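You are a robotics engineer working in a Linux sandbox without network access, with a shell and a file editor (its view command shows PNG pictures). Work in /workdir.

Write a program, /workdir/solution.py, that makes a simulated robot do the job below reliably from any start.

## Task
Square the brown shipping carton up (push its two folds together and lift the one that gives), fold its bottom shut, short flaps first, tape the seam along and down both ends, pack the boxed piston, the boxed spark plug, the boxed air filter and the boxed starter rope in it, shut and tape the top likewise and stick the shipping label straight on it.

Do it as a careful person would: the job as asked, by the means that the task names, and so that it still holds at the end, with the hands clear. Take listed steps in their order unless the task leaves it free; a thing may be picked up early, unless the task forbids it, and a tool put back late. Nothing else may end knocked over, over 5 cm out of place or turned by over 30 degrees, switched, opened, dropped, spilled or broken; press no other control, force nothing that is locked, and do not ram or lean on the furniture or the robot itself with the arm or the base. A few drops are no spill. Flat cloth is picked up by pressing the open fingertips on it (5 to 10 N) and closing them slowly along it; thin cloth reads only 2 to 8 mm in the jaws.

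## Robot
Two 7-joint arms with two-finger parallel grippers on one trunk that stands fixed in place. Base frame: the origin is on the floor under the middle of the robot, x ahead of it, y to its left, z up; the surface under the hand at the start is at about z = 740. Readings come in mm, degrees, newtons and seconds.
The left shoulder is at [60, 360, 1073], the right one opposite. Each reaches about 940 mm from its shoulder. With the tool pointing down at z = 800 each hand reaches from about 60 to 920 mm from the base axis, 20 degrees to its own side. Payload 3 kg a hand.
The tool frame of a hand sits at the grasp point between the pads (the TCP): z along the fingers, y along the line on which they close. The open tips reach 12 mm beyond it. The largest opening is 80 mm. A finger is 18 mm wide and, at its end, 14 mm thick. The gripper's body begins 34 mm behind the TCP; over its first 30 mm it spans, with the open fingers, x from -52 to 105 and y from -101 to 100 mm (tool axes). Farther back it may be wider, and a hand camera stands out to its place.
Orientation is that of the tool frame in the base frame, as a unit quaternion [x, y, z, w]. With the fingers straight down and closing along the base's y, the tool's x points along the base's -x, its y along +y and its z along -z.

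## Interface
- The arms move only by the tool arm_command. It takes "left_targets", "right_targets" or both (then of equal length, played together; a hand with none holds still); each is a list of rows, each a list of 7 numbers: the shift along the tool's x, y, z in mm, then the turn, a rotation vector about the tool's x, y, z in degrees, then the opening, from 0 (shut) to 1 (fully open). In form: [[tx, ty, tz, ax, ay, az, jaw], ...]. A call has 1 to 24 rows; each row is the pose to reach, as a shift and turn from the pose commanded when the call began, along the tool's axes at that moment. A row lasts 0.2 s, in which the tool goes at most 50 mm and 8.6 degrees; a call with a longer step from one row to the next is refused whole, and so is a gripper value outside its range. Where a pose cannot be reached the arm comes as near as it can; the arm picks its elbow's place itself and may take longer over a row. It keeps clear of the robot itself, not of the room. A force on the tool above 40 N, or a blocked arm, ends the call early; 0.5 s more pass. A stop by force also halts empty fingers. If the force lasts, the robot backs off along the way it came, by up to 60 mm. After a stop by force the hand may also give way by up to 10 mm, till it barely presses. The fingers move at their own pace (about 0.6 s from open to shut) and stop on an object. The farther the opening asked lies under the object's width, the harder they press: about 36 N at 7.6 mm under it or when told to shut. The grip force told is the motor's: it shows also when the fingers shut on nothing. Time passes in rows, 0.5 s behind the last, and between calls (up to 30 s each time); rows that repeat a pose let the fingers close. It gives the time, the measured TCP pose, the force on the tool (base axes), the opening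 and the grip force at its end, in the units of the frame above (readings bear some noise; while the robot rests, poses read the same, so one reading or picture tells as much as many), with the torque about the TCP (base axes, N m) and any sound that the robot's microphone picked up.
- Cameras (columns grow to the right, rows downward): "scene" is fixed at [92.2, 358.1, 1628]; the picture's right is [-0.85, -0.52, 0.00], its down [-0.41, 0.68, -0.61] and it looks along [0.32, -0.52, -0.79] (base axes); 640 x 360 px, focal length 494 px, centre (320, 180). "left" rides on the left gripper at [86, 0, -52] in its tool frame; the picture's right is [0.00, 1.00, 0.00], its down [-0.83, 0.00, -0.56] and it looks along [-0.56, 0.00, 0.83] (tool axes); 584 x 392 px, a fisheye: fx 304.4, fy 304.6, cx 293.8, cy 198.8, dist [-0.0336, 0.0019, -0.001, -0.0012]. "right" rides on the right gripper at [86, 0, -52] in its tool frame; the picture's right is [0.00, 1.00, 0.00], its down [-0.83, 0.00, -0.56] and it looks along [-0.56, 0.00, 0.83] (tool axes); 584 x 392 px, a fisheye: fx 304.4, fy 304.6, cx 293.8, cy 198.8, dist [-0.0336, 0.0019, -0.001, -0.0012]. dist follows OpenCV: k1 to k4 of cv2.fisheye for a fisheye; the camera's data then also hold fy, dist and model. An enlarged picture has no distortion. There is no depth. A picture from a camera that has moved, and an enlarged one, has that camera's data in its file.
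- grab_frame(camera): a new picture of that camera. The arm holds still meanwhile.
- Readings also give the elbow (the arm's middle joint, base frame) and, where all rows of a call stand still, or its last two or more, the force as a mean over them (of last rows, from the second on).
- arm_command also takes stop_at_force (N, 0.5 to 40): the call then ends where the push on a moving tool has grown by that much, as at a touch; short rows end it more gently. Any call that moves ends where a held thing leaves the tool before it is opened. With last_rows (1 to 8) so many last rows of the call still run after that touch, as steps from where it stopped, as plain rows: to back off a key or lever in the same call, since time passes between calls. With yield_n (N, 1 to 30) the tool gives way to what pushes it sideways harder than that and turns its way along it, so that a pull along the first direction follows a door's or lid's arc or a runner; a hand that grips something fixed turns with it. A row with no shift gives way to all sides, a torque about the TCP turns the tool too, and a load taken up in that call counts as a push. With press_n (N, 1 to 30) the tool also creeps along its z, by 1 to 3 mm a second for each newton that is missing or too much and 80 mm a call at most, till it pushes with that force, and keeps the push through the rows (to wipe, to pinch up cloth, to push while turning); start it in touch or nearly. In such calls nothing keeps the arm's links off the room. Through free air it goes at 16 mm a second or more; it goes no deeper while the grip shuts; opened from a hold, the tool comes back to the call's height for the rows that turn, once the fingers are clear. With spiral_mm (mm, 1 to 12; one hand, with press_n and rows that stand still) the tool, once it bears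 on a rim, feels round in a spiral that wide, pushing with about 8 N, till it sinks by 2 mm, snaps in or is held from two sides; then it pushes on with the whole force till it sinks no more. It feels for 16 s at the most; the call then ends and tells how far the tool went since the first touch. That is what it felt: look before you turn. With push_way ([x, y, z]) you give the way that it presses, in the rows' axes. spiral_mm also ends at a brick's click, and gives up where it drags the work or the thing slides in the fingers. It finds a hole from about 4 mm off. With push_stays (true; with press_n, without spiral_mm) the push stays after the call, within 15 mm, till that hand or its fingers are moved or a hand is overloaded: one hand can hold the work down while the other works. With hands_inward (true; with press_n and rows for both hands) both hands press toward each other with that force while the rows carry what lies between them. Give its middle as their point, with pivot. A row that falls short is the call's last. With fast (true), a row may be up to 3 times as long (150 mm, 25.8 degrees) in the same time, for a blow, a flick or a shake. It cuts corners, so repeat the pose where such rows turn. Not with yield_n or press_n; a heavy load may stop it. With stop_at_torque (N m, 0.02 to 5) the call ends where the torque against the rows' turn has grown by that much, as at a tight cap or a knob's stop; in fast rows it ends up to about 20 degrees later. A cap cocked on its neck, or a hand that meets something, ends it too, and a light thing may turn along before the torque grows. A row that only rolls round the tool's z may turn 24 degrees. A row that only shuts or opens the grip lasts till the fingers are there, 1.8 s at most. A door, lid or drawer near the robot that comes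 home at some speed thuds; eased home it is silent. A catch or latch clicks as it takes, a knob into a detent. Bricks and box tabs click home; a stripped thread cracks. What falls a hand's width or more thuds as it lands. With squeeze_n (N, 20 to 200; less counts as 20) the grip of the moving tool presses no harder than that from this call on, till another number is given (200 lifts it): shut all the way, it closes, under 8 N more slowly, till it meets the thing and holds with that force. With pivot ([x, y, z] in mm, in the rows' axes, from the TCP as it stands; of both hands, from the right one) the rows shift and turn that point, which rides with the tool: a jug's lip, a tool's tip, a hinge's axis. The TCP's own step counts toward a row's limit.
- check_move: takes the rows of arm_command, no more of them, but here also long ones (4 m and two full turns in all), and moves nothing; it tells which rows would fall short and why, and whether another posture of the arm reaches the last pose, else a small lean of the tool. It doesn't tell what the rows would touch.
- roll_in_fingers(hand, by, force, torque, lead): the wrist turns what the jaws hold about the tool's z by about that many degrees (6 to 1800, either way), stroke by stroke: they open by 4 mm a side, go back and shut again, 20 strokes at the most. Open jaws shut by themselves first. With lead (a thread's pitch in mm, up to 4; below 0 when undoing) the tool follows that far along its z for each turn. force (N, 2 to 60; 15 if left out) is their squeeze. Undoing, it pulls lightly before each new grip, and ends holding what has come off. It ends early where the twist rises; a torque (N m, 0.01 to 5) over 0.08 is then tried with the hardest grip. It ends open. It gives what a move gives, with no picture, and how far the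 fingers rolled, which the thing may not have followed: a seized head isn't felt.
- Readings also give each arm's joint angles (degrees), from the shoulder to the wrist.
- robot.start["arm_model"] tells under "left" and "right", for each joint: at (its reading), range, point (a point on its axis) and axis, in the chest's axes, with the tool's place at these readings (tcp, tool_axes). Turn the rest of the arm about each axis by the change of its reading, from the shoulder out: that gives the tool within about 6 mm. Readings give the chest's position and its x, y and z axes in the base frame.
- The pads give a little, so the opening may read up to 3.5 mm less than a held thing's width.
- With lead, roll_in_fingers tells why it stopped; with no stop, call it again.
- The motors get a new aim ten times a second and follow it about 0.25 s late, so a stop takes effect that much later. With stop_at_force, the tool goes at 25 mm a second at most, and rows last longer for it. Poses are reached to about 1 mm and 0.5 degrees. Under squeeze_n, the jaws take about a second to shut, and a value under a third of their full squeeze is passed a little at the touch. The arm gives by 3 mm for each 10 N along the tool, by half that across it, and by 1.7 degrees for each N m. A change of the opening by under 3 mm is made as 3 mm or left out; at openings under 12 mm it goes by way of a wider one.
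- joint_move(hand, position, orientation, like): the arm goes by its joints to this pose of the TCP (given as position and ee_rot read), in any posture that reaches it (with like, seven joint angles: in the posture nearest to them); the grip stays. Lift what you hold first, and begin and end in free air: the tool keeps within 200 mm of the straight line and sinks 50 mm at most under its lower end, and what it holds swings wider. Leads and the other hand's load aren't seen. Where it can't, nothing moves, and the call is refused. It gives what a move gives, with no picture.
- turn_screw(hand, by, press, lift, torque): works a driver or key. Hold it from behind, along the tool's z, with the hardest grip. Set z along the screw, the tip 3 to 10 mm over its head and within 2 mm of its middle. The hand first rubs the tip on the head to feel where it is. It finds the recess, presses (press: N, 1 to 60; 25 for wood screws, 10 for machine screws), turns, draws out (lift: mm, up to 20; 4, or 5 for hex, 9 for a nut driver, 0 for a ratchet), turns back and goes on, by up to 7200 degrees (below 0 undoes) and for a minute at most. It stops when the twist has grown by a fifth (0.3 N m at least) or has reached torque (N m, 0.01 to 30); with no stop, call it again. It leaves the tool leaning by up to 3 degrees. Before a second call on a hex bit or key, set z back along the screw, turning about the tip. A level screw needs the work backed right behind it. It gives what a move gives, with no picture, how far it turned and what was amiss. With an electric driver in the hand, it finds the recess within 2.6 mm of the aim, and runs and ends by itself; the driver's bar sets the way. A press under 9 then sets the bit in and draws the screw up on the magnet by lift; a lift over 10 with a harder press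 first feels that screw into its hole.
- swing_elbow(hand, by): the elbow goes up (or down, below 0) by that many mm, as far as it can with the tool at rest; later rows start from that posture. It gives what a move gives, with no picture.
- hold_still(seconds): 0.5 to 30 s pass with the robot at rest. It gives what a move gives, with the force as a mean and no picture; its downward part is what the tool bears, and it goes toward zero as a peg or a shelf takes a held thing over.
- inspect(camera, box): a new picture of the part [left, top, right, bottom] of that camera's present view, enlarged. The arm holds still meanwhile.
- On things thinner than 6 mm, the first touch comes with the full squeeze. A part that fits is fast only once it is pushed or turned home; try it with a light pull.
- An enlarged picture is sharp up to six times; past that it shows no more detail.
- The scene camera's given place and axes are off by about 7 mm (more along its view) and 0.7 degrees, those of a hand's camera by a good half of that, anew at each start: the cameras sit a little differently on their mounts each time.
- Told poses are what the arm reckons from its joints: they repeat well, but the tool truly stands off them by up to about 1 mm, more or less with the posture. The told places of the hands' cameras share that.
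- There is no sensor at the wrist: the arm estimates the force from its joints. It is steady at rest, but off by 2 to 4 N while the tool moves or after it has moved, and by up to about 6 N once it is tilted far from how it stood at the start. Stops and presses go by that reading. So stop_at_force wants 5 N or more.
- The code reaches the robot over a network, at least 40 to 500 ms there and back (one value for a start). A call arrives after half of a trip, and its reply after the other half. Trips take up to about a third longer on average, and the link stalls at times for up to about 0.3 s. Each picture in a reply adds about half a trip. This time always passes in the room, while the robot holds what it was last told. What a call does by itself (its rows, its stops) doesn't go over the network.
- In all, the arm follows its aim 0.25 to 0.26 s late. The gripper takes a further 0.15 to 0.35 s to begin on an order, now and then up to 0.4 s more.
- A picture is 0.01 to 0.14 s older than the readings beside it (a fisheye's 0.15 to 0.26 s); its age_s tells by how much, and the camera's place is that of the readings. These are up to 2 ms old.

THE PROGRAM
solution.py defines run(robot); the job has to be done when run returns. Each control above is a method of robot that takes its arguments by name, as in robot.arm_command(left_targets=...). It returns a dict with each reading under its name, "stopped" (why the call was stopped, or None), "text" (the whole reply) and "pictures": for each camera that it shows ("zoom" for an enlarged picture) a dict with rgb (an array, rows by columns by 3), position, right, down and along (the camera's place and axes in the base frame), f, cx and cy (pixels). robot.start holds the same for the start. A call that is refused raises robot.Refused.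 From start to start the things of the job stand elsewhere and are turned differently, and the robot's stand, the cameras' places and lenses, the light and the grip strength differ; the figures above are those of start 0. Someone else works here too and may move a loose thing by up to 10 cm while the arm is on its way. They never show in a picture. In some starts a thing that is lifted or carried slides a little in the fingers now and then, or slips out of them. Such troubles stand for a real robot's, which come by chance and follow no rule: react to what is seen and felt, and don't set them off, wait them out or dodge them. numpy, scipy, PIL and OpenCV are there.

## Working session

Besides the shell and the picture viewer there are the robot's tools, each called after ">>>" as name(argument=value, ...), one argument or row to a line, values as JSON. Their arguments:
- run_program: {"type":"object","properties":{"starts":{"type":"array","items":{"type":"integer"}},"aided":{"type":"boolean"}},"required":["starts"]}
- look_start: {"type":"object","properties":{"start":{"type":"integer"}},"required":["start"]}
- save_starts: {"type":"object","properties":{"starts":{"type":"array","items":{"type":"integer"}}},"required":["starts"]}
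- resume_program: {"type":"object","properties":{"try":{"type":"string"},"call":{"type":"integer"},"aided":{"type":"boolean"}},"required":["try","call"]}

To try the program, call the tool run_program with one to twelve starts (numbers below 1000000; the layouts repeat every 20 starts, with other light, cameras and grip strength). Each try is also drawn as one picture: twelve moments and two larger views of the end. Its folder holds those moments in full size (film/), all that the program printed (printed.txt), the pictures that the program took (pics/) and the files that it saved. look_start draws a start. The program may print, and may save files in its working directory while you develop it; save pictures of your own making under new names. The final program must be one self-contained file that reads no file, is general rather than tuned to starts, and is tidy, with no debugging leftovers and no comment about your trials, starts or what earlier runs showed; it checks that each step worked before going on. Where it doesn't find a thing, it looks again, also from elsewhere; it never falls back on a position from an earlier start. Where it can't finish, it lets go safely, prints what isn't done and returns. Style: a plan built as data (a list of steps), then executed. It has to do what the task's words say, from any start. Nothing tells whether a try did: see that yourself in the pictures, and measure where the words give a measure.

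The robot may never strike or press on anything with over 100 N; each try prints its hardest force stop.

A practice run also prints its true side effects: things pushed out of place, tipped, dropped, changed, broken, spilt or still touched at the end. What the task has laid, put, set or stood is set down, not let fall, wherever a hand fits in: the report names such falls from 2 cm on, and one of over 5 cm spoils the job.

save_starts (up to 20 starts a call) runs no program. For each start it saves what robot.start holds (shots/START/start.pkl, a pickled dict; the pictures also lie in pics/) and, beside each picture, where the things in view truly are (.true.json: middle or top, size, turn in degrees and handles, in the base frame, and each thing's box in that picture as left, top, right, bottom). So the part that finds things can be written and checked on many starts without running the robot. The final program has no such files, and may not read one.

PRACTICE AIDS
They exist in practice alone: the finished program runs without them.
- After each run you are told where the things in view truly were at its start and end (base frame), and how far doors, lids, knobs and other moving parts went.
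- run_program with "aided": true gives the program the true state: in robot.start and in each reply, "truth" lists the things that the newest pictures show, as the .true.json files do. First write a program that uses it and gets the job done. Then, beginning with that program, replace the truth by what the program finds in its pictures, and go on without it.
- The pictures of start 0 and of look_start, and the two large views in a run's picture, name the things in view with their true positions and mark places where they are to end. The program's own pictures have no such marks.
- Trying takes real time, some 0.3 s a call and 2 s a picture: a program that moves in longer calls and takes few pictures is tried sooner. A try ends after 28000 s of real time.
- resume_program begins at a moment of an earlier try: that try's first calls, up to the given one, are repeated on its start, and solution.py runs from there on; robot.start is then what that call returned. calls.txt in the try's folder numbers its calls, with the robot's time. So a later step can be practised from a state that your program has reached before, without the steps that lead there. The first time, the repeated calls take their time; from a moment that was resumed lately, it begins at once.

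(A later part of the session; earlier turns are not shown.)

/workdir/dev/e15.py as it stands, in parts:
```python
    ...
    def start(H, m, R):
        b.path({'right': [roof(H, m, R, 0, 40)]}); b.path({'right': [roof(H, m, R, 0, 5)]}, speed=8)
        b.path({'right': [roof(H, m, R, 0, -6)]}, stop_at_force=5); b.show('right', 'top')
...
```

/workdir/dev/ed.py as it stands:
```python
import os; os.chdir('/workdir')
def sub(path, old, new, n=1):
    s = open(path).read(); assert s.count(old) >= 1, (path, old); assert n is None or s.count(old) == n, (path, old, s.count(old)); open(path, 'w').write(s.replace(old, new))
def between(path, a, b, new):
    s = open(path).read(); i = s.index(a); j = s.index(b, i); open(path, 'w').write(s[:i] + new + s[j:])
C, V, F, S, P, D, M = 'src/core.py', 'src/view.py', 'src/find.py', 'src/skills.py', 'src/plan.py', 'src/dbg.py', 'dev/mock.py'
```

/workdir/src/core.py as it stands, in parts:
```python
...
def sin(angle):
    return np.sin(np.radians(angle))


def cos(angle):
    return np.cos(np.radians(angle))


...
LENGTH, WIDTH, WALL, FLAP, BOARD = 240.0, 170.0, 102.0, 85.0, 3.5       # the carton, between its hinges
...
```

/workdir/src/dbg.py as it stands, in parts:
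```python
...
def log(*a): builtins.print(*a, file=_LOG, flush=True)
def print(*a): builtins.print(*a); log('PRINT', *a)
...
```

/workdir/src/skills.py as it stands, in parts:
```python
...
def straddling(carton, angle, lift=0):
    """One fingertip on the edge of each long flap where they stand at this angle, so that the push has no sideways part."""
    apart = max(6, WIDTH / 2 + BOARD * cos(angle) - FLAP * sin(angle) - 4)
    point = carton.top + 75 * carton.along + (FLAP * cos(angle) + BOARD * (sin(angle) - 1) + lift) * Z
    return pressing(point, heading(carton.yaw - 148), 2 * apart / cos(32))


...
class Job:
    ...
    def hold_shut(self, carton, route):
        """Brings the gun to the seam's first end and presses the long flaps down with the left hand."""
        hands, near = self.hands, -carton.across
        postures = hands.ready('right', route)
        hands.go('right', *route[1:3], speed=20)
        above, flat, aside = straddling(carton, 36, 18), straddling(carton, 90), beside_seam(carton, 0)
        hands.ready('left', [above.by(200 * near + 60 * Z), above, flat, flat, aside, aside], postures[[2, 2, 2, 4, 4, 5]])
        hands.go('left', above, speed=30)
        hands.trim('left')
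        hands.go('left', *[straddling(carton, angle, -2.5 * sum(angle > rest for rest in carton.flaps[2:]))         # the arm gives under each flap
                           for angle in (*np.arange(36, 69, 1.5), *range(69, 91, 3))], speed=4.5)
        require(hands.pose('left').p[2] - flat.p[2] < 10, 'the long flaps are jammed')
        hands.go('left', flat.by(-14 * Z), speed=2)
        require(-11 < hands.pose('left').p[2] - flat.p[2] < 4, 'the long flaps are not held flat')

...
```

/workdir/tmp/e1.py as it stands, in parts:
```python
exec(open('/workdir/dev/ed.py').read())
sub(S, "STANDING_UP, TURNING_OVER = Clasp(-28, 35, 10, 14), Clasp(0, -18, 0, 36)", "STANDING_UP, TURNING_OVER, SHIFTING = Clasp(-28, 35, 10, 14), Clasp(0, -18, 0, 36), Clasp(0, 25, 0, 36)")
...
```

>>> resume_program(
  try="076_start500",
  call=138,
  aided=true,
)

```text
start 500: the program ran to its end; ended at 466 s after 76 calls; force stops 0; side effects: none; picture: runs/083_start500/film.png
truly, at the start (base frame, mm): brown shipping carton middle [420.0, -133.0, 742.0], turned -89.0 degrees; boxed piston middle [419.0, 200.0, 768.0], turned -29.0 degrees; brown shipping carton inside top [375.0, -134.0, 828.0], turned -89.0 degrees; boxed spark plug middle [393.0, 297.0, 753.0], turned 90.0 degrees; boxed air filter middle [530.0, 92.0, 757.0], turned 147.0 degrees; boxed starter rope middle [361.0, 101.0, 755.0], turned -157.0 degrees; shipping label middle [646.0, 185.0, 815.0], turned -99.0 degrees; brown shipping carton left top flap middle [509.0, -95.0, 749.0], turned to 0.0 degrees (shut 90.0, open 0.0); brown shipping carton front top flap middle [514.0, -130.0, 742.0], turned to 0.0 degrees (shut 90.0, open 0.0); label feeder middle [672.0, 180.0, 777.0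], turned -99.0 degrees; brown shipping carton left wall middle [419.0, -98.0, 749.0], turned to 2.0 degrees (shut 90.0, open 0.0); brown shipping carton back top flap middle [518.0, -300.0, 752.0], turned to 0.0 degrees (shut 90.0, open 0.0); brown shipping carton back wall middle [424.0, -302.0, 752.0], turned to 178.0 degrees (shut 90.0, open 0.0); brown shipping carton right top flap middle [515.0, -336.0, 745.0], turned to -0.0 degrees (shut 90.0, open 0.0); brown shipping carton left bottom flap middle [329.0, -100.0, 749.0], turned to 0.0 degrees (shut 90.0, open 0.0); brown shipping carton front bottom flap middle [326.0, -135.0, 742.0], turned to 0.0 degrees (shut 90.0, open 0.0)
truly, at the end (base frame, mm): brown shipping carton middle [379.0, -165.0, 876.0], turned -109.0 degrees; boxed piston middle [419.0, 200.0, 768.0], turned -29.0 degrees; brown shipping carton inside top [461.0, -193.0, 921.0], turned -109.0 degrees; boxed spark plug middle [393.0, 297.0, 753.0], turned 90.0 degrees; boxed air filter middle [530.0, 92.0, 757.0], turned 147.0 degrees; boxed starter rope middle [361.0, 101.0, 755.0], turned -157.0 degrees; shipping label middle [646.0, 185.0, 815.0], turned -99.0 degrees; brown shipping carton left wall middle [501.0, -80.0, 876.0], turned to 88.4 degrees (shut 90.0, open 0.0); brown shipping carton left bottom flap middle [485.0, -120.0, 923.0], turned to 90.0 degrees (shut 90.0, open 0.0); brown shipping carton right bottom flap middle [436.0, -270.0, 923.0], turned to 90.0 degrees (shut 90.0, open 0.0); label feeder middle [672.0, 180.0, 777.0], turned -99.0 degrees; brown shipping carton right wall middle [421.0, -310.0, 876.0], turned to 88.4 degrees (shut 90.0, open 0.0); brown shipping carton back bottom flap middle [501.0, -212.0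, 927.0], turned to 90.1 degrees (shut 90.0, open 0.0); brown shipping carton left top flap middle [501.0, -80.0, 787.0], turned to 0.0 degrees (shut 90.0, open 0.0); brown shipping carton front bottom flap middle [420.0, -179.0, 927.0], turned to 90.3 degrees (shut 90.0, open 0.0); red tape gun middle [497.0, -507.0, 769.0], turned 1.0 degrees
truly, parts that move: brown shipping carton left top flap turns from 90 (shut) to 0 (open) degrees: 0 at the start, 0 to 0 on the way, 0 at the end; brown shipping carton front top flap turns from 90 (shut) to 0 (open) degrees: 0 at the start, -1.2 to 1.6 on the way, 1 at the end; brown shipping carton left wall turns from 90 (shut) to 0 (open) degrees: 2 at the start, 2 to 89.1 on the way, 88.4 at the end; brown shipping carton back top flap turns from 90 (shut) to 0 (open) degrees: 0 at the start, 0 to 1.3 on the way, 1.3 at the end; brown shipping carton back wall turns from 90 (shut) to 0 (open) degrees: 178 at the start, 90.9 to 178 on the way, 91.6 at the end; brown shipping carton right top flap turns from 90 (shut) to 0 (open) degrees: -0 at the start, -0 to -0 on the way, -0 at the end; brown shipping carton left bottom flap turns from 90 (shut) to 0 (open) degrees: 0 at the start, 0 to 90.2 on the way, 90 at the end; brown shipping carton front bottom flap turns from 90 (shut) to 0 (open) degrees: 0 at the start, 0 to 90.3 on the way, 90.3 at the end
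done
```

```bash
cd /workdir; cut -c1-220 runs/083*/log.txt | grep -v 'jm\|grasp' | sed 's/ | q[lr] .*//' | head -60
```

```text
== 7 tape the bottom [0s] #0 real 0
  . #1 ready+22
   v01 carton .25,.96/.31,1.00 [ 456.7 -195. ] 250.8 err [-3.1  1.7] -0.2 skew -1 [ 80. 110.  39.  44.] |  -109 90 bb=44 fb=39 lb=87 lw=89 rb=88 rw=89 1s
  . #4 ready+22
   v02 gun .74,1.00/.74,1.00/.39,1.00 [ 454.3 -524.4] 1.2 err [-3.3 -0.2] -0.8 1s
  . #8 ready+22
   v03 gun .46,1.00/.46,1.00/.40,1.00 [ 457.2 -526.8] 0.2 err [-0.3 -2.6] -1.8 1s
   MOVED red tape gun [ 494. -506.  769.] [504.0, -512.0, 1269.0] 1.0 1
   gun in hand (array([38.8, 16.8, -1.8]), 1.0, 1) False
  . #19 hold_shut+4 | r z1048 d[-0.1  0.1  0.2] F[-2.5 -2.8 -6.2] w21.8 g22 T[ -3. -12.   0.]
  . #20 ready+22 | l z1091 d[-1.  -0.7  0.4] F[0.1 0.6 1.7] w80.1 | r z1048 d[-0.1  0.1  0. ] F[-1.6 -3.4 -5.9] w22.1 g22 T[ -3. -13.  -3.]
  . #21 hold_shut+7 | l z1031 d[-2.4 -0.3  0.7] F[-0.7 -1.2  1.6] w80.1 | r z1048 d[-0.  -0.1  0. ] F[-2.4 -2.6 -5.7] w22.1 g22 T[ -5. -14.  -6.]
  . #23 hold_shut+9 | l z944 d[ 0.2 -0.3  3.8] F[-1.5  1.5  9.9] w15.7 | r z1048 d[-0.1 -0.   0.1] F[-3.  -2.6 -5.5] w22.1 g23 T[ -7. -17.  -7.]
  . #24 hold_shut+12 | l z943 d[ 0.8 -0.6 11.5] F[-0.9  3.6 21.7] w16.0 | r z1048 d[-0.2  0.1  0.2] F[-3.1 -2.7 -5.3] w22.1 g22 T[ -8. -19.  -9.]
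   MOVED red tape gun [ 504. -512. 1269.] [522.0, 4.0, 1010.0] 160.0 92
   gun in hand (array([37.7, 17.4, -3.5]), 160.0, 92) [('right wall', [120.0, 8.0]), ('front bottom flap', [-3.0, -36.0]), ('left wall', [-123.0, 7.0])]
  . #26 roll_tape+6 | l z943 d[ 0.9 -0.6 11.5] F[-0.9  3.6 21.7] w16.0 | r z1060 d[0.3 0.1 0.9] F[-2.4 -2.6 -6. ] w22.1 g23 T[  0.  -3. -16.]
  . #27 bear+7 | l z943 d[ 0.9 -0.7 11.5] F[-1.   3.6 21.9] w16.0 | r z1059 d[-0.4  0.6 -0.1] F[-1.5 -3.5 -5. ] w22.1 g22 T[11.  1.  0.]
  . #28 bear+7 | l z943 d[ 0.9 -0.7 11.5] F[-0.8  3.  21.6] w16.0 | r z1059 d[-0.  -0.1 -0.1] F[-2.1 -3.3 -5. ] w22.1 g22 T[ 5. -2. -2.]
  . #29 bear+7 | l z943 d[ 0.9 -0.7 11.5] F[-0.8  3.5 21.7] w16.0 | r z1060 d[-0.6  0.1  0.2] F[-0.5 -2.6 -5.1] w22.1 g22 T[17.  5.  7.]
  . #30 bear+7 | l z943 d[ 0.9 -0.7 11.5] F[-0.9  3.4 21.7] w16.0 | r z1059 d[-0.3  0.1 -0.5] F[-0.5 -2.9 -4.4] w22.1 g22 T[ 45. -14. -11.]
   > #31 heard: rip, rip
  . #32 roll_tape+11 | l z943 d[ 0.6 -0.7 11.6] F[-1.1  2.1 20.2] w16.0 | r z1126 d[-0.8  0.  -0.5] F[-2.9 -2.5 -4.9] w22.1 g22 T[  8. -19.  -3.]
  . #33 roll_tape+13 | l z943 d[ 0.6 -0.7 11.6] F[-0.9  1.9 19.9] w16.0 | r z1127 d[-0.6 -0.1  0.2] F[-0.2 -2.6 -5.8] w22.1 g22 T[12. 14.  8.]
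   > #34 heard: rip
  . #34 bear+7 | l z943 d[ 0.7 -0.7 11.5] F[-0.7  1.7 20. ] w16.0 | r z1123 d[-0.3  0.1  2.7] F[-3.1 -1.6  3. ] w22.1 g22 T[ 1. -2. -2.]
   > #35 heard: rip
  . #35 roll_tape+15 | l z943 d[ 0.7 -0.7 11.5] F[-0.9  1.7 20. ] w16.0 | r z1123 d[-0.1 -0.1  2.8] F[-2.7 -1.6  4.1] w22.1 g22 T[-6. -5.  2.]
  . #36 roll_tape+17 | l z951 d[ 1.1 -0.  -0.5] F[ 0.  -0.1  1.9] w29.7 | r z1123 d[-0.1 -0.2  2.7] F[-3.2 -2.2  4.8] w22.1 g22 T[-11.   3.  -6.]
  . #37 roll_tape+18 | l z943 d[ 1.2 -0.6 11.9] F[-0.1  4.5 24.7] w29.4 | r z1123 d[-0.2 -0.2  2.6] F[-2.9 -2.6  4.2] w22.1 g22 T[-15.  -6.  -4.]
   > #38 heard: rip, rip, rip
   > #39 heard: rip, rip
  . #39 roll_tape+19 | l z943 d[ 1.3 -0.8 11.9] F[-0.9  4.  24.5] w29.4 | r z1126 d[-0.1  0.5  2.8] F[-2.1 -1.5  4.1] w22.1 g22 T[ 30. -11.   1.]
  . #40 roll_tape+20 | l z943 d[ 1.4 -0.8 11.9] F[-1.   3.7 24. ] w29.4 | r z1051 d[-0.3 -0.1  0.3] F[-3.2 -3.4 -0.8] w22.1 g22 T[ 21. -20.   7.]
  . #41 roll_tape+21 | l z943 d[ 1.4 -0.9 11.9] F[-1.2  3.2 23.8] w29.4 | r z1024 d[-0.2 -0.3 -0.5] F[-2.6 -4.2 -3.6] w22.1 g22 T[-42. -26.   2.]
  . #42 bear+7 | l z943 d[ 1.4 -0.9 11.9] F[-1.   3.4 23.9] w29.4 | r z1020 d[-0.2 -0.5 -0.1] F[-4.1 -5.8 -4.6] w22.1 g22 T[-42.  -8.  -7.]
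   > #43 heard: rip
  . #43 bear+7 | l z943 d[ 1.4 -0.9 11.9] F[-1.1  4.  24.3] w29.4 | r z1020 d[ 0.  -1.6  0.1] F[-4.4 -8.8 -2.3] w22.1 g23 T[-71.   2.  -2.]
  . #44 bear+7 | l z943 d[ 1.5 -0.9 11.9] F[-0.8  3.4 23.8] w29.4 | r z1006 d[-0.5 -1.5  0.6] F[-4.2 -7.6 -2.2] w22.1 g22 T[-71. -12.   1.]
  . #45 bear+7 | l z943 d[ 1.5 -0.9 11.9] F[-0.8  3.2 24. ] w29.4 | r z1006 d[-0.1 -1.5  0.4] F[-4.8 -8.8 -1.8] w22.1 g22 T[-78. -11.   4.]
   > #46 heard: rip
  . #46 roll_tape+26 | l z943 d[ 1.5 -0.9 11.9] F[-0.8  3.7 24.1] w29.4 | r z992 d[-0.7 -1.4  0.5] F[-3.9 -6.6 -3. ] w22.1 g22 T[-67. -19.   7.]
  . #47 roll_tape+29 | l z943 d[ 1.5 -0.9 11.9] F[-0.8  3.4 24. ] w29.4 | r z1020 d[-0.5 -0.3 -0.4] F[-2.9 -3.9 -3.7] w22.1 g22 T[-56. -19.  -5.]
  . #48 roll_tape+29 | l z943 d[ 1.4 -0.9 11.9] F[-1.1  2.9 23.9] w29.4 | r z1032 d[-0.1 -0.5  0.1] F[-2.5 -4.6 -6.6] w22.1 g22 T[ -7. -10. -13.]
  . #49 roll_tape+29 | l z943 d[ 1.4 -0.9 11.9] F[-0.7  3.4 23.7] w29.4 | r z1036 d[-0.2  0.2 -0.7] F[-3.1 -4.2 -4.2] w22.1 g22 T[-24. -30.  -8.]
  . #50 roll_tape+29 | l z943 d[ 1.4 -0.9 11.9] F[-1.1  3.  23.8] w29.4 | r z1042 d[-0.   0.3  0.1] F[-3.2 -3.7 -4.7] w22.1 g22 T[-18. -34.  -7.]
  . #51 roll_tape+29 | l z943 d[ 1.4 -1.  11.9] F[-1.2  2.9 24. ] w29.4 | r z1046 d[ 0.  -0.4 -0.1] F[-3.  -4.1 -4.7] w22.1 g22 T[-18. -22. -17.]
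  . #52 roll_tape+29 | l z943 d[ 1.3 -1.  11.9] F[-1.2  2.6 23.6] w29.4 | r z1049 d[-0.2 -0.5 -0.2] F[-1.5 -3.9 -5.4] w22.1 g22 T[-12. -10.  -9.]
  . #53 roll_tape+32 | l z943 d[ 1.3 -1.  11.9] F[-0.7  3.1 23.6] w29.4 | r z1049 d[-0.6 -0.  -0.7] F[-1.3 -3.5 -4.8] w22.1 g22 T[-13.   4.   5.]
   > #54 heard: snap
  . #54 roll_tape+33 | l z943 d[ 1.3 -1.  11.9] F[-1.3  3.2 24.1] w29.4 | r z1164 d[-0.1 -0.4  0.1] F[-1.3 -3.5 -5.1] w22.1 g22 T[-13.  -6.  -9.]
   MOVED red tape gun [ 522.    4. 1010.] [385.0, -395.0, 1134.0] 71.0 90
   gun in hand (array([41.9, 17.6, -1.9]), 71.0, 90) False
  . #56 withdraw+1 | r z1164 d[ 0.4 -0.6 -0.3] F[-1.7 -2.  -4.7] w22.1 g22 T[-20. -16.   5.]
  . #58 ready+22 | r z1164 d[ 0.3 -0.6 -0.3] F[-0.6 -4.3 -4.3] w22.1 g22 T[ -7. -15.  -5.]
  . #59 put_back+5 | r z1270 d[ 0.1 -0.1 -0.3] F[-3.  -1.3 -4.9] w22.1 g22 T[-32. -13.   3.]
  . #61 put_back+7 | r z804 d[0.1 0.5 0.3] F[-2.7 -0.5 -2.6] w22.1 g22 T[-22.   0.  22.]
  . #62 put_back+8 | r z771 d[0. 0. 0.] F[-1.5 -0.5 -0.3] w22.1 g22 T[-32.  -4.  25.]
  . #63 put_back+9 | r z771 d[0.  0.  0.2] F[-1.7 -0.5  1.8] w45.9
  . #64 put_back+11 | r z804 d[ 0.3  0.6 -0.2] F[-2.4 -1.1  0.2] w45.9
```

```bash
cd /workdir; python3 - <<'E'
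exec(open('/workdir/dev/ed.py').read())
sub(S, "    apart = max(6, WIDTH / 2 + BOARD * cos(angle) - FLAP * sin(angle) - 4)\n", "    apart = (WIDTH / 2 + BOARD * cos(angle) - FLAP * sin(angle) - 4) * (angle < 72)\n")
sub(S, "(*np.arange(36, 69, 1.5), *range(69, 91, 3))]", "(*np.arange(36, 63, 1.5), *range(63, 91, 3))]")
E
src/mk 076_start500 7 -l 7; sed -n '/def steps_between/,/^$/p;/^class Pose/,/^class Thing/p' src/core.py
```

```text
resume 076_start500 138
ok 1800 lines
class Pose(namedtuple('Pose', 'p R jaw')):
    """Place, orientation and opening of a hand."""

    def by(self, shift):
        return self._replace(p=self.p + shift)

    def at(self, z):
        return self._replace(p=level(self.p, z))

    def opened(self, jaw):
        return self._replace(jaw=jaw)

    def gap(self, other):
        return np.linalg.norm(other.p - self.p), np.degrees(Rotation.from_matrix(self.R.T @ other.R).magnitude())

    def toward(self, other, steps):
        twist = Rotation.from_matrix(self.R.T @ other.R).as_rotvec()
        return [Pose(self.p + k * (other.p - self.p), self.R @ Rotation.from_rotvec(k * twist).as_matrix(), other.jaw)
                for k in np.arange(1, steps + 1) / steps]


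class Thing(namedtuple('Thing', 'c yaw size lean', defaults=[0])):
def steps_between(a, b, mm, degrees):
    length, angle = a.gap(b)
    return int(np.ceil(max(1, length / mm, angle / degrees)))
```

>>> resume_program(
  try="076_start500",
  call=138,
  aided=true,
)

```text
start 500: the program ran to its end; ended at 634 s after 159 calls; force stops 0; side effects: none; picture: runs/084_start500/film.png
truly, at the start (base frame, mm): brown shipping carton middle [420.0, -133.0, 742.0], turned -89.0 degrees; boxed piston middle [419.0, 200.0, 768.0], turned -29.0 degrees; brown shipping carton inside top [375.0, -134.0, 828.0], turned -89.0 degrees; boxed spark plug middle [393.0, 297.0, 753.0], turned 90.0 degrees; boxed air filter middle [530.0, 92.0, 757.0], turned 147.0 degrees; boxed starter rope middle [361.0, 101.0, 755.0], turned -157.0 degrees; shipping label middle [646.0, 185.0, 815.0], turned -99.0 degrees; brown shipping carton left top flap middle [509.0, -95.0, 749.0], turned to 0.0 degrees (shut 90.0, open 0.0); brown shipping carton front top flap middle [514.0, -130.0, 742.0], turned to 0.0 degrees (shut 90.0, open 0.0); label feeder middle [672.0, 180.0, 777.0], turned -99.0 degrees; brown shipping carton left wall middle [419.0, -98.0, 749.0], turned to 2.0 degrees (shut 90.0, open 0.0); brown shipping carton back top flap middle [518.0, -300.0, 752.0], turned to 0.0 degrees (shut 90.0, open 0.0); brown shipping carton back wall middle [424.0, -302.0, 752.0], turned to 178.0 degrees (shut 90.0, open 0.0); brown shipping carton right top flap middle [515.0, -336.0, 745.0], turned to -0.0 degrees (shut 90.0, open 0.0); brown shipping carton left bottom flap middle [329.0, -100.0, 749.0], turned to 0.0 degrees (shut 90.0, open 0.0);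 brown shipping carton front bottom flap middle [326.0, -135.0, 742.0], turned to 0.0 degrees (shut 90.0, open 0.0)
truly, at the end (base frame, mm): brown shipping carton middle [384.0, -164.0, 876.0], turned -109.0 degrees; boxed piston middle [419.0, 200.0, 768.0], turned -29.0 degrees; brown shipping carton inside top [466.0, -192.0, 921.0], turned -109.0 degrees; boxed spark plug middle [393.0, 297.0, 753.0], turned 90.0 degrees; boxed air filter middle [530.0, 92.0, 757.0], turned 147.0 degrees; boxed starter rope middle [361.0, 101.0, 755.0], turned -157.0 degrees; shipping label middle [646.0, 185.0, 815.0], turned -99.0 degrees; brown shipping carton right bottom flap middle [441.0, -266.0, 925.0], turned to 87.8 degrees (shut 90.0, open 0.0); brown shipping carton right wall middle [427.0, -307.0, 876.0], turned to 90.2 degrees (shut 90.0, open 0.0); brown shipping carton back bottom flap middle [520.0, -210.0, 958.0], turned to 43.9 degrees (shut 90.0, open 0.0); brown shipping carton front bottom flap middle [417.0, -175.0, 953.0], turned to 53.3 degrees (shut 90.0, open 0.0); red tape gun middle [509.0, -707.0, 786.0], turned 8.0 degrees; brown shipping carton right top flap middle [427.0, -307.0, 787.0], turned to -0.0 degrees (shut 90.0, open 0.0); brown shipping carton back wall middle [549.0, -219.0, 876.0], turned to 89.8 degrees (shut 90.0, open 0.0); label feeder middle [672.0, 180.0, 777.0], turned -99.0 degrees
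truly, parts that move: brown shipping carton left top flap turns from 90 (shut) to 0 (open) degrees: 0 at the start, 0 to 0 on the way, 0 at the end; brown shipping carton front top flap turns from 90 (shut) to 0 (open) degrees: 0 at the start, -1.1 to 1.6 on the way, 0.7 at the end; brown shipping carton left wall turns from 90 (shut) to 0 (open) degrees: 2 at the start, 2 to 90.6 on the way, 90.2 at the end; brown shipping carton back top flap turns from 90 (shut) to 0 (open) degrees: 0 at the start, 0 to 1.3 on the way, 1.3 at the end; brown shipping carton back wall turns from 90 (shut) to 0 (open) degrees: 178 at the start, 89.4 to 178 on the way, 89.8 at the end; brown shipping carton right top flap turns from 90 (shut) to 0 (open) degrees: -0 at the start, -0 to -0 on the way, -0 at the end; brown shipping carton left bottom flap turns from 90 (shut) to 0 (open) degrees: 0 at the start, 0 to 90.1 on the way, 87.3 at the end; brown shipping carton front bottom flap turns from 90 (shut) to 0 (open) degrees: 0 at the start, 0 to 90.3 on the way, 53.3 at the end
Trying to tape the bottom: stopped in row 20 (right hand): the held thing left the tool; the commanded pose is now the measured one.
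Trying to tape the bottom: the seam is not taped.
Trying to tape the bottom: stopped in row 12 (right hand): the held thing left the tool; the commanded pose is now the measured one.
Trying to tape the bottom: the seam is not taped.
Trying to tape the bottom: stopped in row 15 (right hand): the held thing left the tool; the commanded pose is now the measured one.
Trying to tape the bottom: the seam is not taped.
Trying to tape the bottom: the tape gun is not to be seen.
Trying to tape the bottom: the seam is not taped.
GAVE UP tape the bottom
```

```bash
cd /workdir; cut -c1-220 runs/084*/log.txt | grep  'hold_shut\|PRINT\|gun in\|taped\|STOP\|roll_tape+1[78]' | sed 's/ | q[lr] .*//' | head -60
```

```text
   gun in hand (array([38.9, 17.5, -1.2]), 1.0, 1) False
  . #19 hold_shut+4 | r z1047 d[-0.6  0.6 -0.5] F[-0.7 -2.5 -5. ] w21.8 g22 T[ 3. -6. 16.]
  . #21 hold_shut+7 | l z1031 d[-1.9 -0.1  0.6] F[ 0.1 -1.6  1.1] w80.1 | r z1047 d[-0.2 -0.1 -0.1] F[-2.1 -3.7 -4.6] w22.1 g22 T[ -7. -17.  -4.]
  . #23 hold_shut+9 | l z945 d[0.  0.3 4.6] F[-1.4  0.7 10.5] w0.0 g16 T[ 18. -28.  57.] | r z1048 d[-0.4 -0.   0. ] F[-2.6 -3.6 -4.5] w22.1 g23 T[ -7. -18.  -6.]
  . #24 hold_shut+12 | l z943 d[ 0.4 -0.2 11.6] F[-0.7  2.2 21.8] w0.0 g16 T[ 24. -17.  56.] | r z1048 d[-0.6  0.1  0.1] F[-2.5 -3.6 -4.5] w22.1 g22 T[ -7. -18.  -6.]
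   gun in hand (array([38.6, 18.2, -1.8]), 165.0, 91) [('right wall', [117.0, 11.0]), ('front bottom flap', [-6.0, -33.0]), ('left wall', [-126.0, 10.0])]
  . #37 roll_tape+17 | l z951 d[ 0.7 -0.4 -0.1] F[-0.3  0.6  1.7] w30.0 | r z1124 d[0.  0.2 3.1] F[-0.2 -2.1  2.3] w22.1 g22 T[-6. 44. 12.]
  . #38 roll_tape+18 | l z943 d[ 0.9 -0.7 12. ] F[-1.2  5.4 24.6] w30.0 | r z1124 d[0.  0.2 3.1] F[ 0.4 -2.4  1.8] w22.1 g22 T[-11.  34.  14.]
   gun in hand (array([43.1, 17.1, -2.3]), 73.0, 91) False
   STOP #67 stopped in row 20 (right hand): the held thing left the tool; the commanded pose is now the measured one
PRINT Trying to tape the bottom: stopped in row 20 (right hand): the held thing left the tool; the commanded pose is now the measured one.
   v04 taped 0.33
   @ ['check_taped', 'require']
PRINT Trying to tape the bottom: the seam is not taped.
   gun in hand (array([39.4, 17. ,  0.3]), 6.0, 1) False
   STOP #115 stopped in row 12 (right hand): the held thing left the tool; the commanded pose is now the measured one
PRINT Trying to tape the bottom: stopped in row 12 (right hand): the held thing left the tool; the commanded pose is now the measured one.
   v10 taped 0.33
   @ ['check_taped', 'require']
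PRINT Trying to tape the bottom: the seam is not taped.
   STOP #138 stopped in row 15 (right hand): the held thing left the tool; the commanded pose is now the measured one
PRINT Trying to tape the bottom: stopped in row 15 (right hand): the held thing left the tool; the commanded pose is now the measured one.
   v13 taped 0.33
   @ ['check_taped', 'require']
PRINT Trying to tape the bottom: the seam is not taped.
PRINT Trying to tape the bottom: the tape gun is not to be seen.
   v17 taped 0.33
   @ ['check_taped', 'require']
PRINT Trying to tape the bottom: the seam is not taped.
PRINT GAVE UP tape the bottom
```

```bash
cd /workdir; cat > tmp/errs.py <<'E'
import re, glob, numpy as np, sys
for d in sorted(glob.glob('runs/0[67]*') + glob.glob('runs/059*')):
    try: L = open(d + '/log.txt').read()
    except: continue
    out = []
    for m in re.finditer(r'== (\d+) tape the (\w+).*?\n(.*?)(?=\n== |\Z)', L, re.S):
        pre = L[:m.start()].split('\n')[-8:] + m.group(3).split('\n')[:4]
        e = [re.search(r'carton .*\] ([\d.]+) err \[ *([-\d.]+) +([-\d.]+) *\] ([-\d.]+)', l) for l in pre]; e = [x for x in e if x]
        if e:
            yaw, dx, dy, dyaw = map(float, e[-1].groups()); a = np.radians(yaw + 90)
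            out.append(f'{m.group(2)[0]} ac {dx*np.cos(a)+dy*np.sin(a) + 85*np.radians(dyaw):+.1f} al {dx*np.sin(a)-dy*np.cos(a):+.1f} {dyaw:+.1f}')
    if out and len(L) > 20000: print(d[5:], ' | '.join(out))
E
python3 tmp/errs.py; sed -n '/^class Eyes/,$p' src/find.py; sed -n '/^def calibrate/,/^def [a-z_]*(/p' src/view.py
```

```text
061_start218 b ac -0.0 al -1.9 +0.4
061_start307 b ac -2.4 al -0.4 -0.3 | t ac -3.4 al +0.7 -0.9
061_start312 b ac -0.8 al -1.0 +0.4
061_start319 b ac +1.2 al +0.6 +0.3
068_start403 b ac -2.5 al -0.5 -0.3
068_start405 b ac -0.0 al +2.9 -0.1
068_start406 b ac -1.8 al -0.8 -0.0
068_start413 b ac -0.4 al +0.5 -0.1 | t ac -1.3 al +2.2 -0.6
068_start418 b ac -1.1 al -0.0 +0.1
068_start419 b ac +0.9 al +1.4 +0.4
076_start500 b ac -3.5 al -0.5 -0.1
076_start501 b ac -0.3 al -1.5 -0.2 | t ac -0.6 al +0.4 -0.5
076_start504 b ac -1.6 al +0.9 -0.4 | t ac -0.8 al +1.2 +0.0
076_start507 b ac -1.8 al +0.5 -0.1 | t ac -0.1 al +0.2 -0.4
076_start508 b ac -0.3 al +1.3 +0.1
076_start509 b ac +0.7 al -1.6 -0.0
076_start510 b ac -0.7 al -0.6 +0.4
076_start514 b ac -1.1 al -1.7 -0.3
076_start515 b ac +0.5 al -1.5 -0.1
class Eyes:
    """Takes pictures with the hands' cameras."""

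    def __init__(self, robot, hands):
        self.robot, self.hands = robot, hands
        self.mounts = {side: np.zeros(3) for side in SIDES}
        self.views = {}

    def view(self, side):
        """What the camera shows from where the hand is."""
        self.robot.hold_still(seconds=.5)
        picture = self.robot.grab_frame(camera=side)['pictures'][side]
        self.views[side] = View(picture, self.mounts[side], self.hands.pose(side).jaw)
        return self.views[side]

    def look(self, side, eye, target, down=X):
        self.hands.ready(side, [looking(eye, target, down)])
        return self.view(side)

    def scan(self, side):
        """Views of one hand's half of the table; the first two, turned against each other, show how the camera sits."""
        k = 1 if side == 'left' else -1
        middle, wide, outer = vec(500, k * 280, TABLE), vec(560, k * 200, TABLE), vec(660, 170, TABLE) if k > 0 else vec(560, -490, TABLE)
        views = [self.look(side, level(middle, HIGH), middle, heading(yaw)) for yaw in (70, -70)]
        views += [self.look(side, level(wide - 120 * X, 1260), wide), self.look(side, level(outer - 80 * X, HIGH), outer)]
        self.mounts[side] = calibrate(views)
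        self.hands.ready(side, [PARKED[side]])
        return [View(view.picture, self.mounts[side]) for view in views]

    def viewpoints(self, side, target, height):
        """Views of the target, one after the other: from above, then from elsewhere."""
        for offset in (vec(-50, 0, 0), vec(-90, 130, 0), vec(-90, -130, 0)):
            try:
                yield self.look(side, at_ease(side, target + offset, height), target)
            except Trouble as trouble:
                print(f'No view from there: {trouble}.')

    def find(self, name, side, finder, guess, reach=30, height=1220):
        """Looks for a thing where it is expected, then farther afield and from elsewhere."""
        views = []
        for view in self.viewpoints(side, guess.c, height):
            views.append(view)
            thing = finder([view], guess, reach)
            if not thing or abs(thing.c - guess.c)[:2].max() > .9 * reach:
                thing = finder(views[-2:], guess, max(reach, 150)) or thing
            if thing:
                return thing
        raise Trouble(f'the {name} is not to be seen')


def calibrate(views):
    """The correction of a camera's mount that makes its rays to the same marks meet."""
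    plan = floor_plan((150, 950), (views[0].p[1] - 400, views[0].p[1] + 400), TABLE + 20, 1.25)
    found, pairs = [], []
    for view in views:
        grey = np.clip(view.at(view.colour[..., 0], plan) * 110 - 380, 0, 255).astype(np.uint8)
        usable = cv2.erode(view.at(view.usable, plan).astype(np.uint8), np.ones((15, 15)))
        marks, looks = cv2.SIFT_create(1500, contrastThreshold=.01).detectAndCompute(grey, usable)
        if len(marks) < 20:
            raise Trouble('a camera shows too little')
        found.append((view, plan[0, 0] + 1.25 * np.array([(mark.pt[1] - .25, mark.pt[0] - .25, 0) for mark in marks]), looks))
    for (view, spots, looks), (other, other_spots, other_looks) in combinations(found, 2):
        unlike = cdist(looks, other_looks) + 1e3 * (cdist(spots, other_spots) > 70)
        best, second = np.sort(unlike, 1)[:, :2].T
        sure = (best < .7 * second) & (best < 250)
        pairs.append(((view, spots[sure]), (other, other_spots[unlike.argmin(1)[sure]])))

    def misses(mount):
        gaps = [mount / .4]
        for pair in pairs:
            rays = [(spots - view.p) @ view.R @ view.axes(mount).T for view, spots in pair]
            slopes = [ray[:, :2] / ray[:, 2:] for ray in rays]
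            hits = [view.p[:2] + slope * (TABLE + 20 - view.p[2]) for (view, _), slope in zip(pair, slopes)]
            gap, drift = hits[0] - hits[1], slopes[0] - slopes[1]
            height = -(gap * drift).sum(1, keepdims=True) / ((drift * drift).sum(1, keepdims=True) + .02 ** 2)
            gaps.append(np.c_[gap + height * drift, .02 * height].ravel())
        return np.concatenate(gaps)

    rough = least_squares(misses, np.zeros(3), loss='soft_l1', f_scale=.7).x
    return least_squares(misses, rough, loss='cauchy', f_scale=.7).x


# ---------------------------------------------------------------- paints: how much a pixel looks like a material

def ramp(values, low, high):
```

```bash
cd /workdir; grep -v '^  \. ' runs/084*/log.txt | grep -v 'jm' | cut -c1-170 | sed -n '8,80p'; grep -B3 -A1 'STOP' runs/084*/log.txt | grep '^  \. ' | sed 's/ | q[lr] .*//' | cut -c1-150
```

```text
   gun in hand (array([38.6, 18.2, -1.8]), 165.0, 91) [('right wall', [117.0, 11.0]), ('front bottom flap', [-6.0, -33.0]), ('left wall', [-126.0, 10.0])]
   > #32 heard: rip, rip, rip, rip
   > #39 heard: snap
   MOVED red tape gun [ 523.    4. 1009.] [385.0, -395.0, 1132.0] 73.0 91
   gun in hand (array([43.1, 17.1, -2.3]), 73.0, 91) False
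   STOP #67 stopped in row 20 (right hand): the held thing left the tool; the commanded pose is now the measured one
   @ ['tape', 'put_back', 'go', 'move', 'move']
PRINT Trying to tape the bottom: stopped in row 20 (right hand): the held thing left the tool; the commanded pose is now the measured one.
   v04 shut_carton .21,.98 [ 463. -191.] 251.0 err [-3.3  0.5] 0.0 skew -0 [ 80. 110.  39.  44.] |  -109 90 bb=44 fb=53 lb=87 lw=90 rb=88 rw=90 0s
   v04 taped 0.33
   @ ['check_taped', 'require']
PRINT Trying to tape the bottom: the seam is not taped.
   MOVED red tape gun [ 385. -395. 1132.] [493.0, -514.0, 769.0] 7.0 0
   v05 gun .74,1.00/.74,1.00/.39,1.00 [ 456.1 -534.8] 5.7 err [-2.1  0.5] -1.3 1s
   v06 gun .46,1.00/.46,1.00/.38,1.00 [ 459.3 -538.2] 5.1 err [ 1.  -2.9] -1.9 1s
   MOVED red tape gun [ 493. -514.  769.] [500.0, -517.0, 1270.0] 6.0 1
   gun in hand (array([39.4, 17. ,  0.3]), 6.0, 1) False
   v07 carton .25,.96/.32,1.00 [ 463.  -190.2] 251.0 err [-3.3  1.3] 0.0 skew 0 [ 81. 106.  55.  44.] |  -109 90 bb=44 fb=53 lb=87 lw=90 rb=88 rw=90 1s
   MOVED red tape gun [ 500. -517. 1270.] [494.0, -506.0, 769.0] 1.0 0
   v08 gun .74,1.00/.74,1.00/.38,1.00 [ 453.9 -523.9] 0.2 err [-3.3 -0.4] -0.8 1s
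   v09 gun .44,1.00/.44,1.00/.40,1.00 [ 457.6 -527. ] -0.6 err [ 0.4 -3.5] -1.6 1s
   > #115 heard: thud
   STOP #115 stopped in row 12 (right hand): the held thing left the tool; the commanded pose is now the measured one
   @ ['tape', 'g', 'take_gun', 'grasp', 'go', 'move', 'move']
PRINT Trying to tape the bottom: stopped in row 12 (right hand): the held thing left the tool; the commanded pose is now the measured one.
   v10 shut_carton .21,.97 [ 462.8 -191.4] 251.2 err [-3.4  0.1] 0.2 skew -0 [ 81. 106.  55.  44.] |  -109 90 bb=44 fb=53 lb=87 lw=90 rb=88 rw=90 0s
   v10 taped 0.33
   @ ['check_taped', 'require']
PRINT Trying to tape the bottom: the seam is not taped.
   MOVED red tape gun [ 494. -506.  769.] [453.0, -565.0, 769.0] 7.0 0
   v11 gun .05,1.00/.72,1.00/.36,1.00 [ 416.4 -584.8] 5.7 err [-1.9  1.5] -1.3 1s
   v11 gun .05,1.00/.72,1.00/.36,1.00 [ 416.4 -584.8] 5.7 err [-1.9  1.5] -1.3 1s
   v12 gun .47,1.00/.47,1.00/.38,1.00 [ 418.7 -588.8] 5.4 err [ 0.5 -2.5] -1.6 0s
   > #138 heard: thud
   STOP #138 stopped in row 15 (right hand): the held thing left the tool; the commanded pose is now the measured one
   @ ['tape', 'return_gun', 'g', 'take_gun', 'grasp', 'go', 'move', 'move']
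PRINT Trying to tape the bottom: stopped in row 15 (right hand): the held thing left the tool; the commanded pose is now the measured one.
   v13 shut_carton .21,.97 [ 463.1 -191.2] 251.0 err [-3.1  0.3] -0.0 skew -0 [ 81. 106.  55.  44.] |  -109 90 bb=44 fb=53 lb=87 lw=90 rb=88 rw=90 0s
   v13 taped 0.33
   @ ['check_taped', 'require']
PRINT Trying to tape the bottom: the seam is not taped.
   MOVED red tape gun [ 453. -565.  769.] [509.0, -707.0, 786.0] 8.0 90
   v14 gun .02,1.00/.12,1.00/.10,1.00 NONE  0s
   v14 gun .02,1.00/.12,1.00/.09,1.00 NONE  0s
   v15 gun .03,1.00/.16,1.00/.12,1.00 NONE  1s
   v15 gun .03,1.00/.13,1.00/.09,1.00 NONE  1s
   v16 gun .02,1.00/.10,1.00/.09,1.00 NONE  0s
   v16 gun .02,1.00/.08,1.00/.08,1.00 NONE  1s
   @ ['tape', 'return_gun', 'see', 'find']
PRINT Trying to tape the bottom: the tape gun is not to be seen.
   v17 shut_carton .21,.97 [ 463.5 -191.3] 251.2 err [-2.8  0.2] 0.2 skew -0 [ 81. 106.  55.  44.] |  -109 90 bb=44 fb=53 lb=87 lw=90 rb=88 rw=90 0s
   v17 taped 0.33
   @ ['check_taped', 'require']
PRINT Trying to tape the bottom: the seam is not taped.
PRINT GAVE UP tape the bottom
  . #64 ready+22 | r z1164 d[ 0.1  0.2 -0.7] F[-1.5 -3.1 -3.5] w22.1 g21 T[-18. -31.   5.]
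  . #65 put_back+5 | r z1269 d[-0.1  0.3 -1.2] F[-3.  -3.6 -4.2] w22.1 g21 T[-22. -26.  -3.]
  . #67 put_back+7 | r z804 d[0. 0. 0.] F[-1.6 -0.6  0.8] w0.0 g15 T[ -7. -14.  18.]
  . #113 grasp+12 | r z769 d[0.3 0.2 0.2] F[-3.   1.2  1.4] w22.1 g22 T[ -9. -18.  35.]
  . #114 grasp+14 | r z804 d[-0.3 -0.3 -0.1] F[-2.1  0.5 -2.9] w22.1 g22 T[-15.   6.   0.]
  . #115 grasp+16 | r z1069 d[0. 0. 0.] F[-2.3  1.1  1.2] w0.0 g18 T[-28. -27.   4.]
  . #136 grasp+12 | r z769 d[ 0.2 -0.1  0.1] F[-1.9  0.   0.5] w22.1 g22 T[ -7. -16.  34.]
  . #137 grasp+14 | r z804 d[ 0.2 -0.8  0.3] F[-3.1 -0.2 -3.7] w22.1 g22 T[-32.  -7.  -5.]
  . #138 grasp+16 | r z1144 d[0. 0. 0.] F[-1.8 -1.  -0.8] w0.0 g17 T[  0. -30.   5.]
```

```bash
cd /workdir; python3 tmp/show.py 084 3 0.75 v14 v15 v16; sed -n '/^def gun_shape/,/^def [a-z_]*(/p;/^def box_shape/,/^def [a-z_]*(/p' src/view.py; grep -n 'HUB\|ROLLER\|HANDLE_WIDTH' src/core.py; grep -h 'left the tool' runs/0[5-7]*/log.txt -l | head -0; for f in runs/0[5-7]*/log.txt; do n=$(grep -c 'STOP.*left the tool' $f); [ $n -gt 0 ] && echo $f $(grep 'STOP.*left the tool' $f | sed 's/.*#\([0-9]*\) stopped in row \([0-9]*\) (\(.\).*/#\1:\3\2/' | tr '\n' ' ') $(grep -o 'w2[12].[0-9] g[0-9]*' $f | head -1); done
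```

```text
def box_shape(box, x, y, yaw):
    """A box's top and sides; of a sheet only its face."""
    a, b, c = (turn(X, box.lean) * box.size).T
    top = box.c[2] * Z + (c - a - b) / 2
    panels = [[top, a, b], [top, a, -c], [top, b, -c], [top + b, a, -c], [top + a, b, -c]]
    return placed(np.array([part for part in panels if min(np.linalg.norm(part[1:], axis=1)) > 5][:5 if box.size.min() > 5 else 1]), x, y, yaw)


def gun_shape(lean, x, y, yaw):
def gun_shape(lean, x, y, yaw):
    """The outline of the tape gun's handle, its rims and, if it is upside down, its plate; x and y give the place to grip."""
    handle = borders(np.array([[[vec(-115, -HANDLE_WIDTH / 2, TABLE + 39), 128 * X, HANDLE_WIDTH * Y]]]))[0, [0, 1, 0, 1, 0, 1, 2, 3]]
    rims = [[level(HUB, TABLE + 55) + radius * heading(angle), radius * (heading(angle + 20) - heading(angle))]
            for radius in (37.5, 54.5) for angle in (range(20, 160, 20) if lean else range(0, 360, 20))]
    corners = [level(corner, TABLE + 55) for corner in ((150, 3), (107, 39), (0, 39), (0, -17), (148, -31))]
    plate = [[a, b - a] for a, b in zip(corners, corners[1:])] * 3 if lean else []
    return placed(np.array([*handle, *rims, *plate]) * (1, cos(lean), 1), x, y, yaw)


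def edge_match(views, shape, spread):
151:HUB, ROLLER, HANDLE_WIDTH = vec(73, 28.5, 0), vec(177, -32, 0), 21.0      # of the tape gun, from the place where it is gripped
runs/057_start3/log.txt #102:r7
runs/058_start202/log.txt #93:r7
runs/058_start218/log.txt #88:r7
runs/061_start218/log.txt #88:r7 #195:r16 w22.0 g23
runs/061_start311/log.txt #403:r8 w21.8 g32
runs/061_start312/log.txt #90:r7 #107:r7 w21.9 g23
runs/061_start319/log.txt #376:r7 #393:r8 w22.0 g32
runs/062_start218/log.txt #6:r4 w22.0 g23
runs/068_start402/log.txt #108:r7
runs/068_start403/log.txt #92:r7 #446:r7 w22.1 g20
runs/068_start405/log.txt #93:r7 #419:r7 w22.1 g23
runs/068_start413/log.txt #232:l6 #343:l3 w22.0 g29
runs/068_start418/log.txt #271:l1 w21.8 g42
runs/068_start419/log.txt #106:r7 w21.8 g21
runs/076_start500/log.txt #109:r7 w22.1 g21
runs/076_start501/log.txt #92:r7 #361:r8 #378:r7 w22.0 g29
runs/076_start504/log.txt #90:r8 #297:l14 w22.0 g25
runs/076_start507/log.txt #105:r8 #296:l5 w22.0 g44
runs/076_start508/log.txt #108:r7 #368:r7 w21.8 g29
runs/076_start509/log.txt #90:r8 #198:r20 #380:r8 w21.9 g32
runs/076_start510/log.txt #78:r8 #344:r7 #361:r7 w22.1 g22
runs/076_start511/log.txt #349:r7 #366:r8 w22.0 g28
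runs/076_start514/log.txt #271:l5 #402:r7 w22.0 g39
runs/076_start515/log.txt #90:r7 w22.1 g22
```

View /workdir/tmp/a.png

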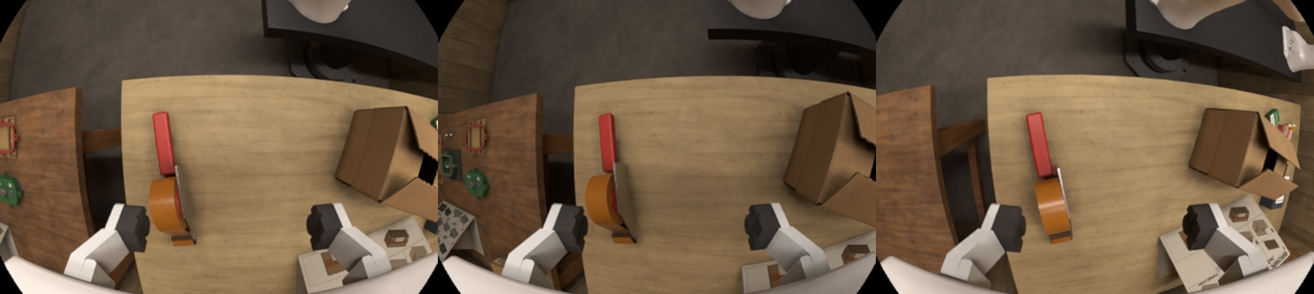

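```bash
cd /workdir; sed -n '/^def ramp/,/^def placed/p;/^def densest/,/^def [a-z_]*(/p;/^def showing/,/^def [a-z_]*(/p' src/view.py | grep -v '^$' | head -110; cat dev/vlib.py
```

```text
def ramp(values, low, high):
    return np.clip((values - low) / (high - low), 0, 1)
def tint(view):
    """The colour as a complex number, 0 for white."""
    return view.tone[..., 1] + .11 + 1j * (view.tone[..., 2] - .255)
def hued(hue, least):
    def paint(view):
        colour = tint(view) * np.exp(-1j * np.radians(hue))
        return ramp(colour.real - 2.5 * abs(colour.imag), least, least + .12)
    return paint
def wooden(view):
    return ramp(view.tone[..., 0], -.5, -.3) * ramp(view.tone[..., 2], .16, .1)
def not_wooden(view):
    return ramp(np.hypot(view.tone[..., 1], view.tone[..., 2]), .1, .2)
def brown(view):
    return ramp(view.tone[..., 1], .025, .055) * ramp(view.tone[..., 2], .12, .06)
def white(view):
    return ramp(view.tone[..., 0], .15, .35) * ramp(abs(tint(view)), .16, .1)
def shaded(view):
    return ramp(view.tone[..., 0], -.28, -.38)
def grey(view):
    return ramp(view.tone[..., 0], -.35, -.2) * ramp(abs(tint(view)), .15, .1)
def dark(view):
    return ramp(view.tone[..., 0], -.1, -.3) * ramp(abs(tint(view) - .06j), .2, .13)
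def showing(views, paint):
def showing(views, paint):
    """A function that tells how strongly the views show this paint at given points."""
    """A function that tells how strongly the views show this paint at given points."""
    images = [np.float32(np.dstack([paint(view) * view.usable, view.usable])) for view in views]
    images = [np.float32(np.dstack([paint(view) * view.usable, view.usable])) for view in views]
    def at(points):
    def at(points):
        total = sum(view.at(image, points) for view, image in zip(views, images))
        total = sum(view.at(image, points) for view, image in zip(views, images))
        return total[..., 0] / np.maximum(total[..., 1], 1)
        return total[..., 0] / np.maximum(total[..., 1], 1)
    return at
    return at
def densest(views, region, z, *paints):
def densest(views, region, z, *paints):
def densest(views, region, z, *paints):
    """The point of a level region where these paints (paint, radius) gather most."""
    """The point of a level region where these paints (paint, radius) gather most."""
    plan = floor_plan(*region, z, 4)
    plan = floor_plan(*region, z, 4)
    heat = np.prod([blurred(showing(views, paint)(plan), radius / 4) for paint, radius in paints], 0)
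    heat = np.prod([blurred(showing(views, paint)(plan), radius / 4) for paint, radius in paints], 0)
    return plan.reshape(-1, 3)[heat.argmax()]
    return plan.reshape(-1, 3)[heat.argmax()]
# ---------------------------------------------------------------- shapes
# ---------------------------------------------------------------- shapes
# A shape is an array (hypothesis, part, vector, xyz); its parts are panels [corner, side, side] or lines [start, step].
# A shape is an array (hypothesis, part, vector, xyz); its parts are panels [corner, side, side] or lines [start, step].
def placed(parts, x, y, yaw):
def placed(parts, x, y, yaw):
"""offline vision helpers: DATA[n][view] = (pic, truth, pose)"""
import sys, os, pickle, glob, json, time
os.chdir('/workdir')
for f in ('core','view','find'): exec(open(f'src/{f}.py').read())
from PIL import Image, ImageDraw
np.set_printoptions(precision=1, suppress=True, linewidth=200)
log = print
DATA = {int(f.split('start')[1][:3]) - 100: pickle.load(open(f, 'rb')) for f in sorted(glob.glob('runs/*_start1[01][0-9]/survey.pkl'))}
TRUE = {int(k): v for k, v in json.load(open('dev/extra.json')).items()}
def sheet(ims, cols, name='tmp/a.png', scale=1):
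    ims = [np.clip(np.asarray(i), 0, 255).astype(np.uint8) for i in ims]; ims = [np.dstack([i] * 3) if i.ndim == 2 else i for i in ims]
    h = max(i.shape[0] for i in ims); w = max(i.shape[1] for i in ims); rows = -(-len(ims) // cols)
    out = np.zeros((rows * h, cols * w, 3), np.uint8)
    for k, i in enumerate(ims): out[k // cols * h:k // cols * h + i.shape[0], k % cols * w:k % cols * w + i.shape[1]] = i
    im = Image.fromarray(out); im.resize((int(im.width * scale), int(im.height * scale)), Image.LANCZOS).save(name)
def draw(view, shape, scale=2, crop=None):
    im = cv2.resize(view.picture['rgb'], None, fx=scale, fy=scale, interpolation=cv2.INTER_CUBIC)
    solid = shape.shape[2] == 3; L = (borders(shape) if solid else shape)[0]
    P = (L[:, :1] + L[:, 1:] * np.linspace(.03, .97, 14)[:, None]).reshape(1, -1, 3)
    ok = view.sees(P, shape)[0] if solid else np.ones(P.shape[1], bool); u, v = view.pixels(P[0])
    for a, b in zip(u[ok], v[ok]): cv2.circle(im, (int((a + .5) * scale), int((b + .5) * scale)), 1, (0, 255, 255), -1)
    if crop: a, b = int(np.clip(u.mean() * scale - crop, 0, im.shape[1] - 2 * crop)), int(np.clip(v.mean() * scale - crop, 0, im.shape[0] - 2 * crop)); im = im[b:b + 2 * crop, a:a + 2 * crop]
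    return im
one = lambda P: [np.array([p]) for p in P]
_fit = fit; FITS = []
def fit(views, shape, *a):
    f = _fit(views, shape, *a); FITS.append((f, shape(*f.values[:, None]))); return f
def scores():
    s = '/'.join(f'{f.edges:.2f},{f.paint:.2f}' for f, _ in FITS).replace('0.', '.'); FITS.clear(); return s
```

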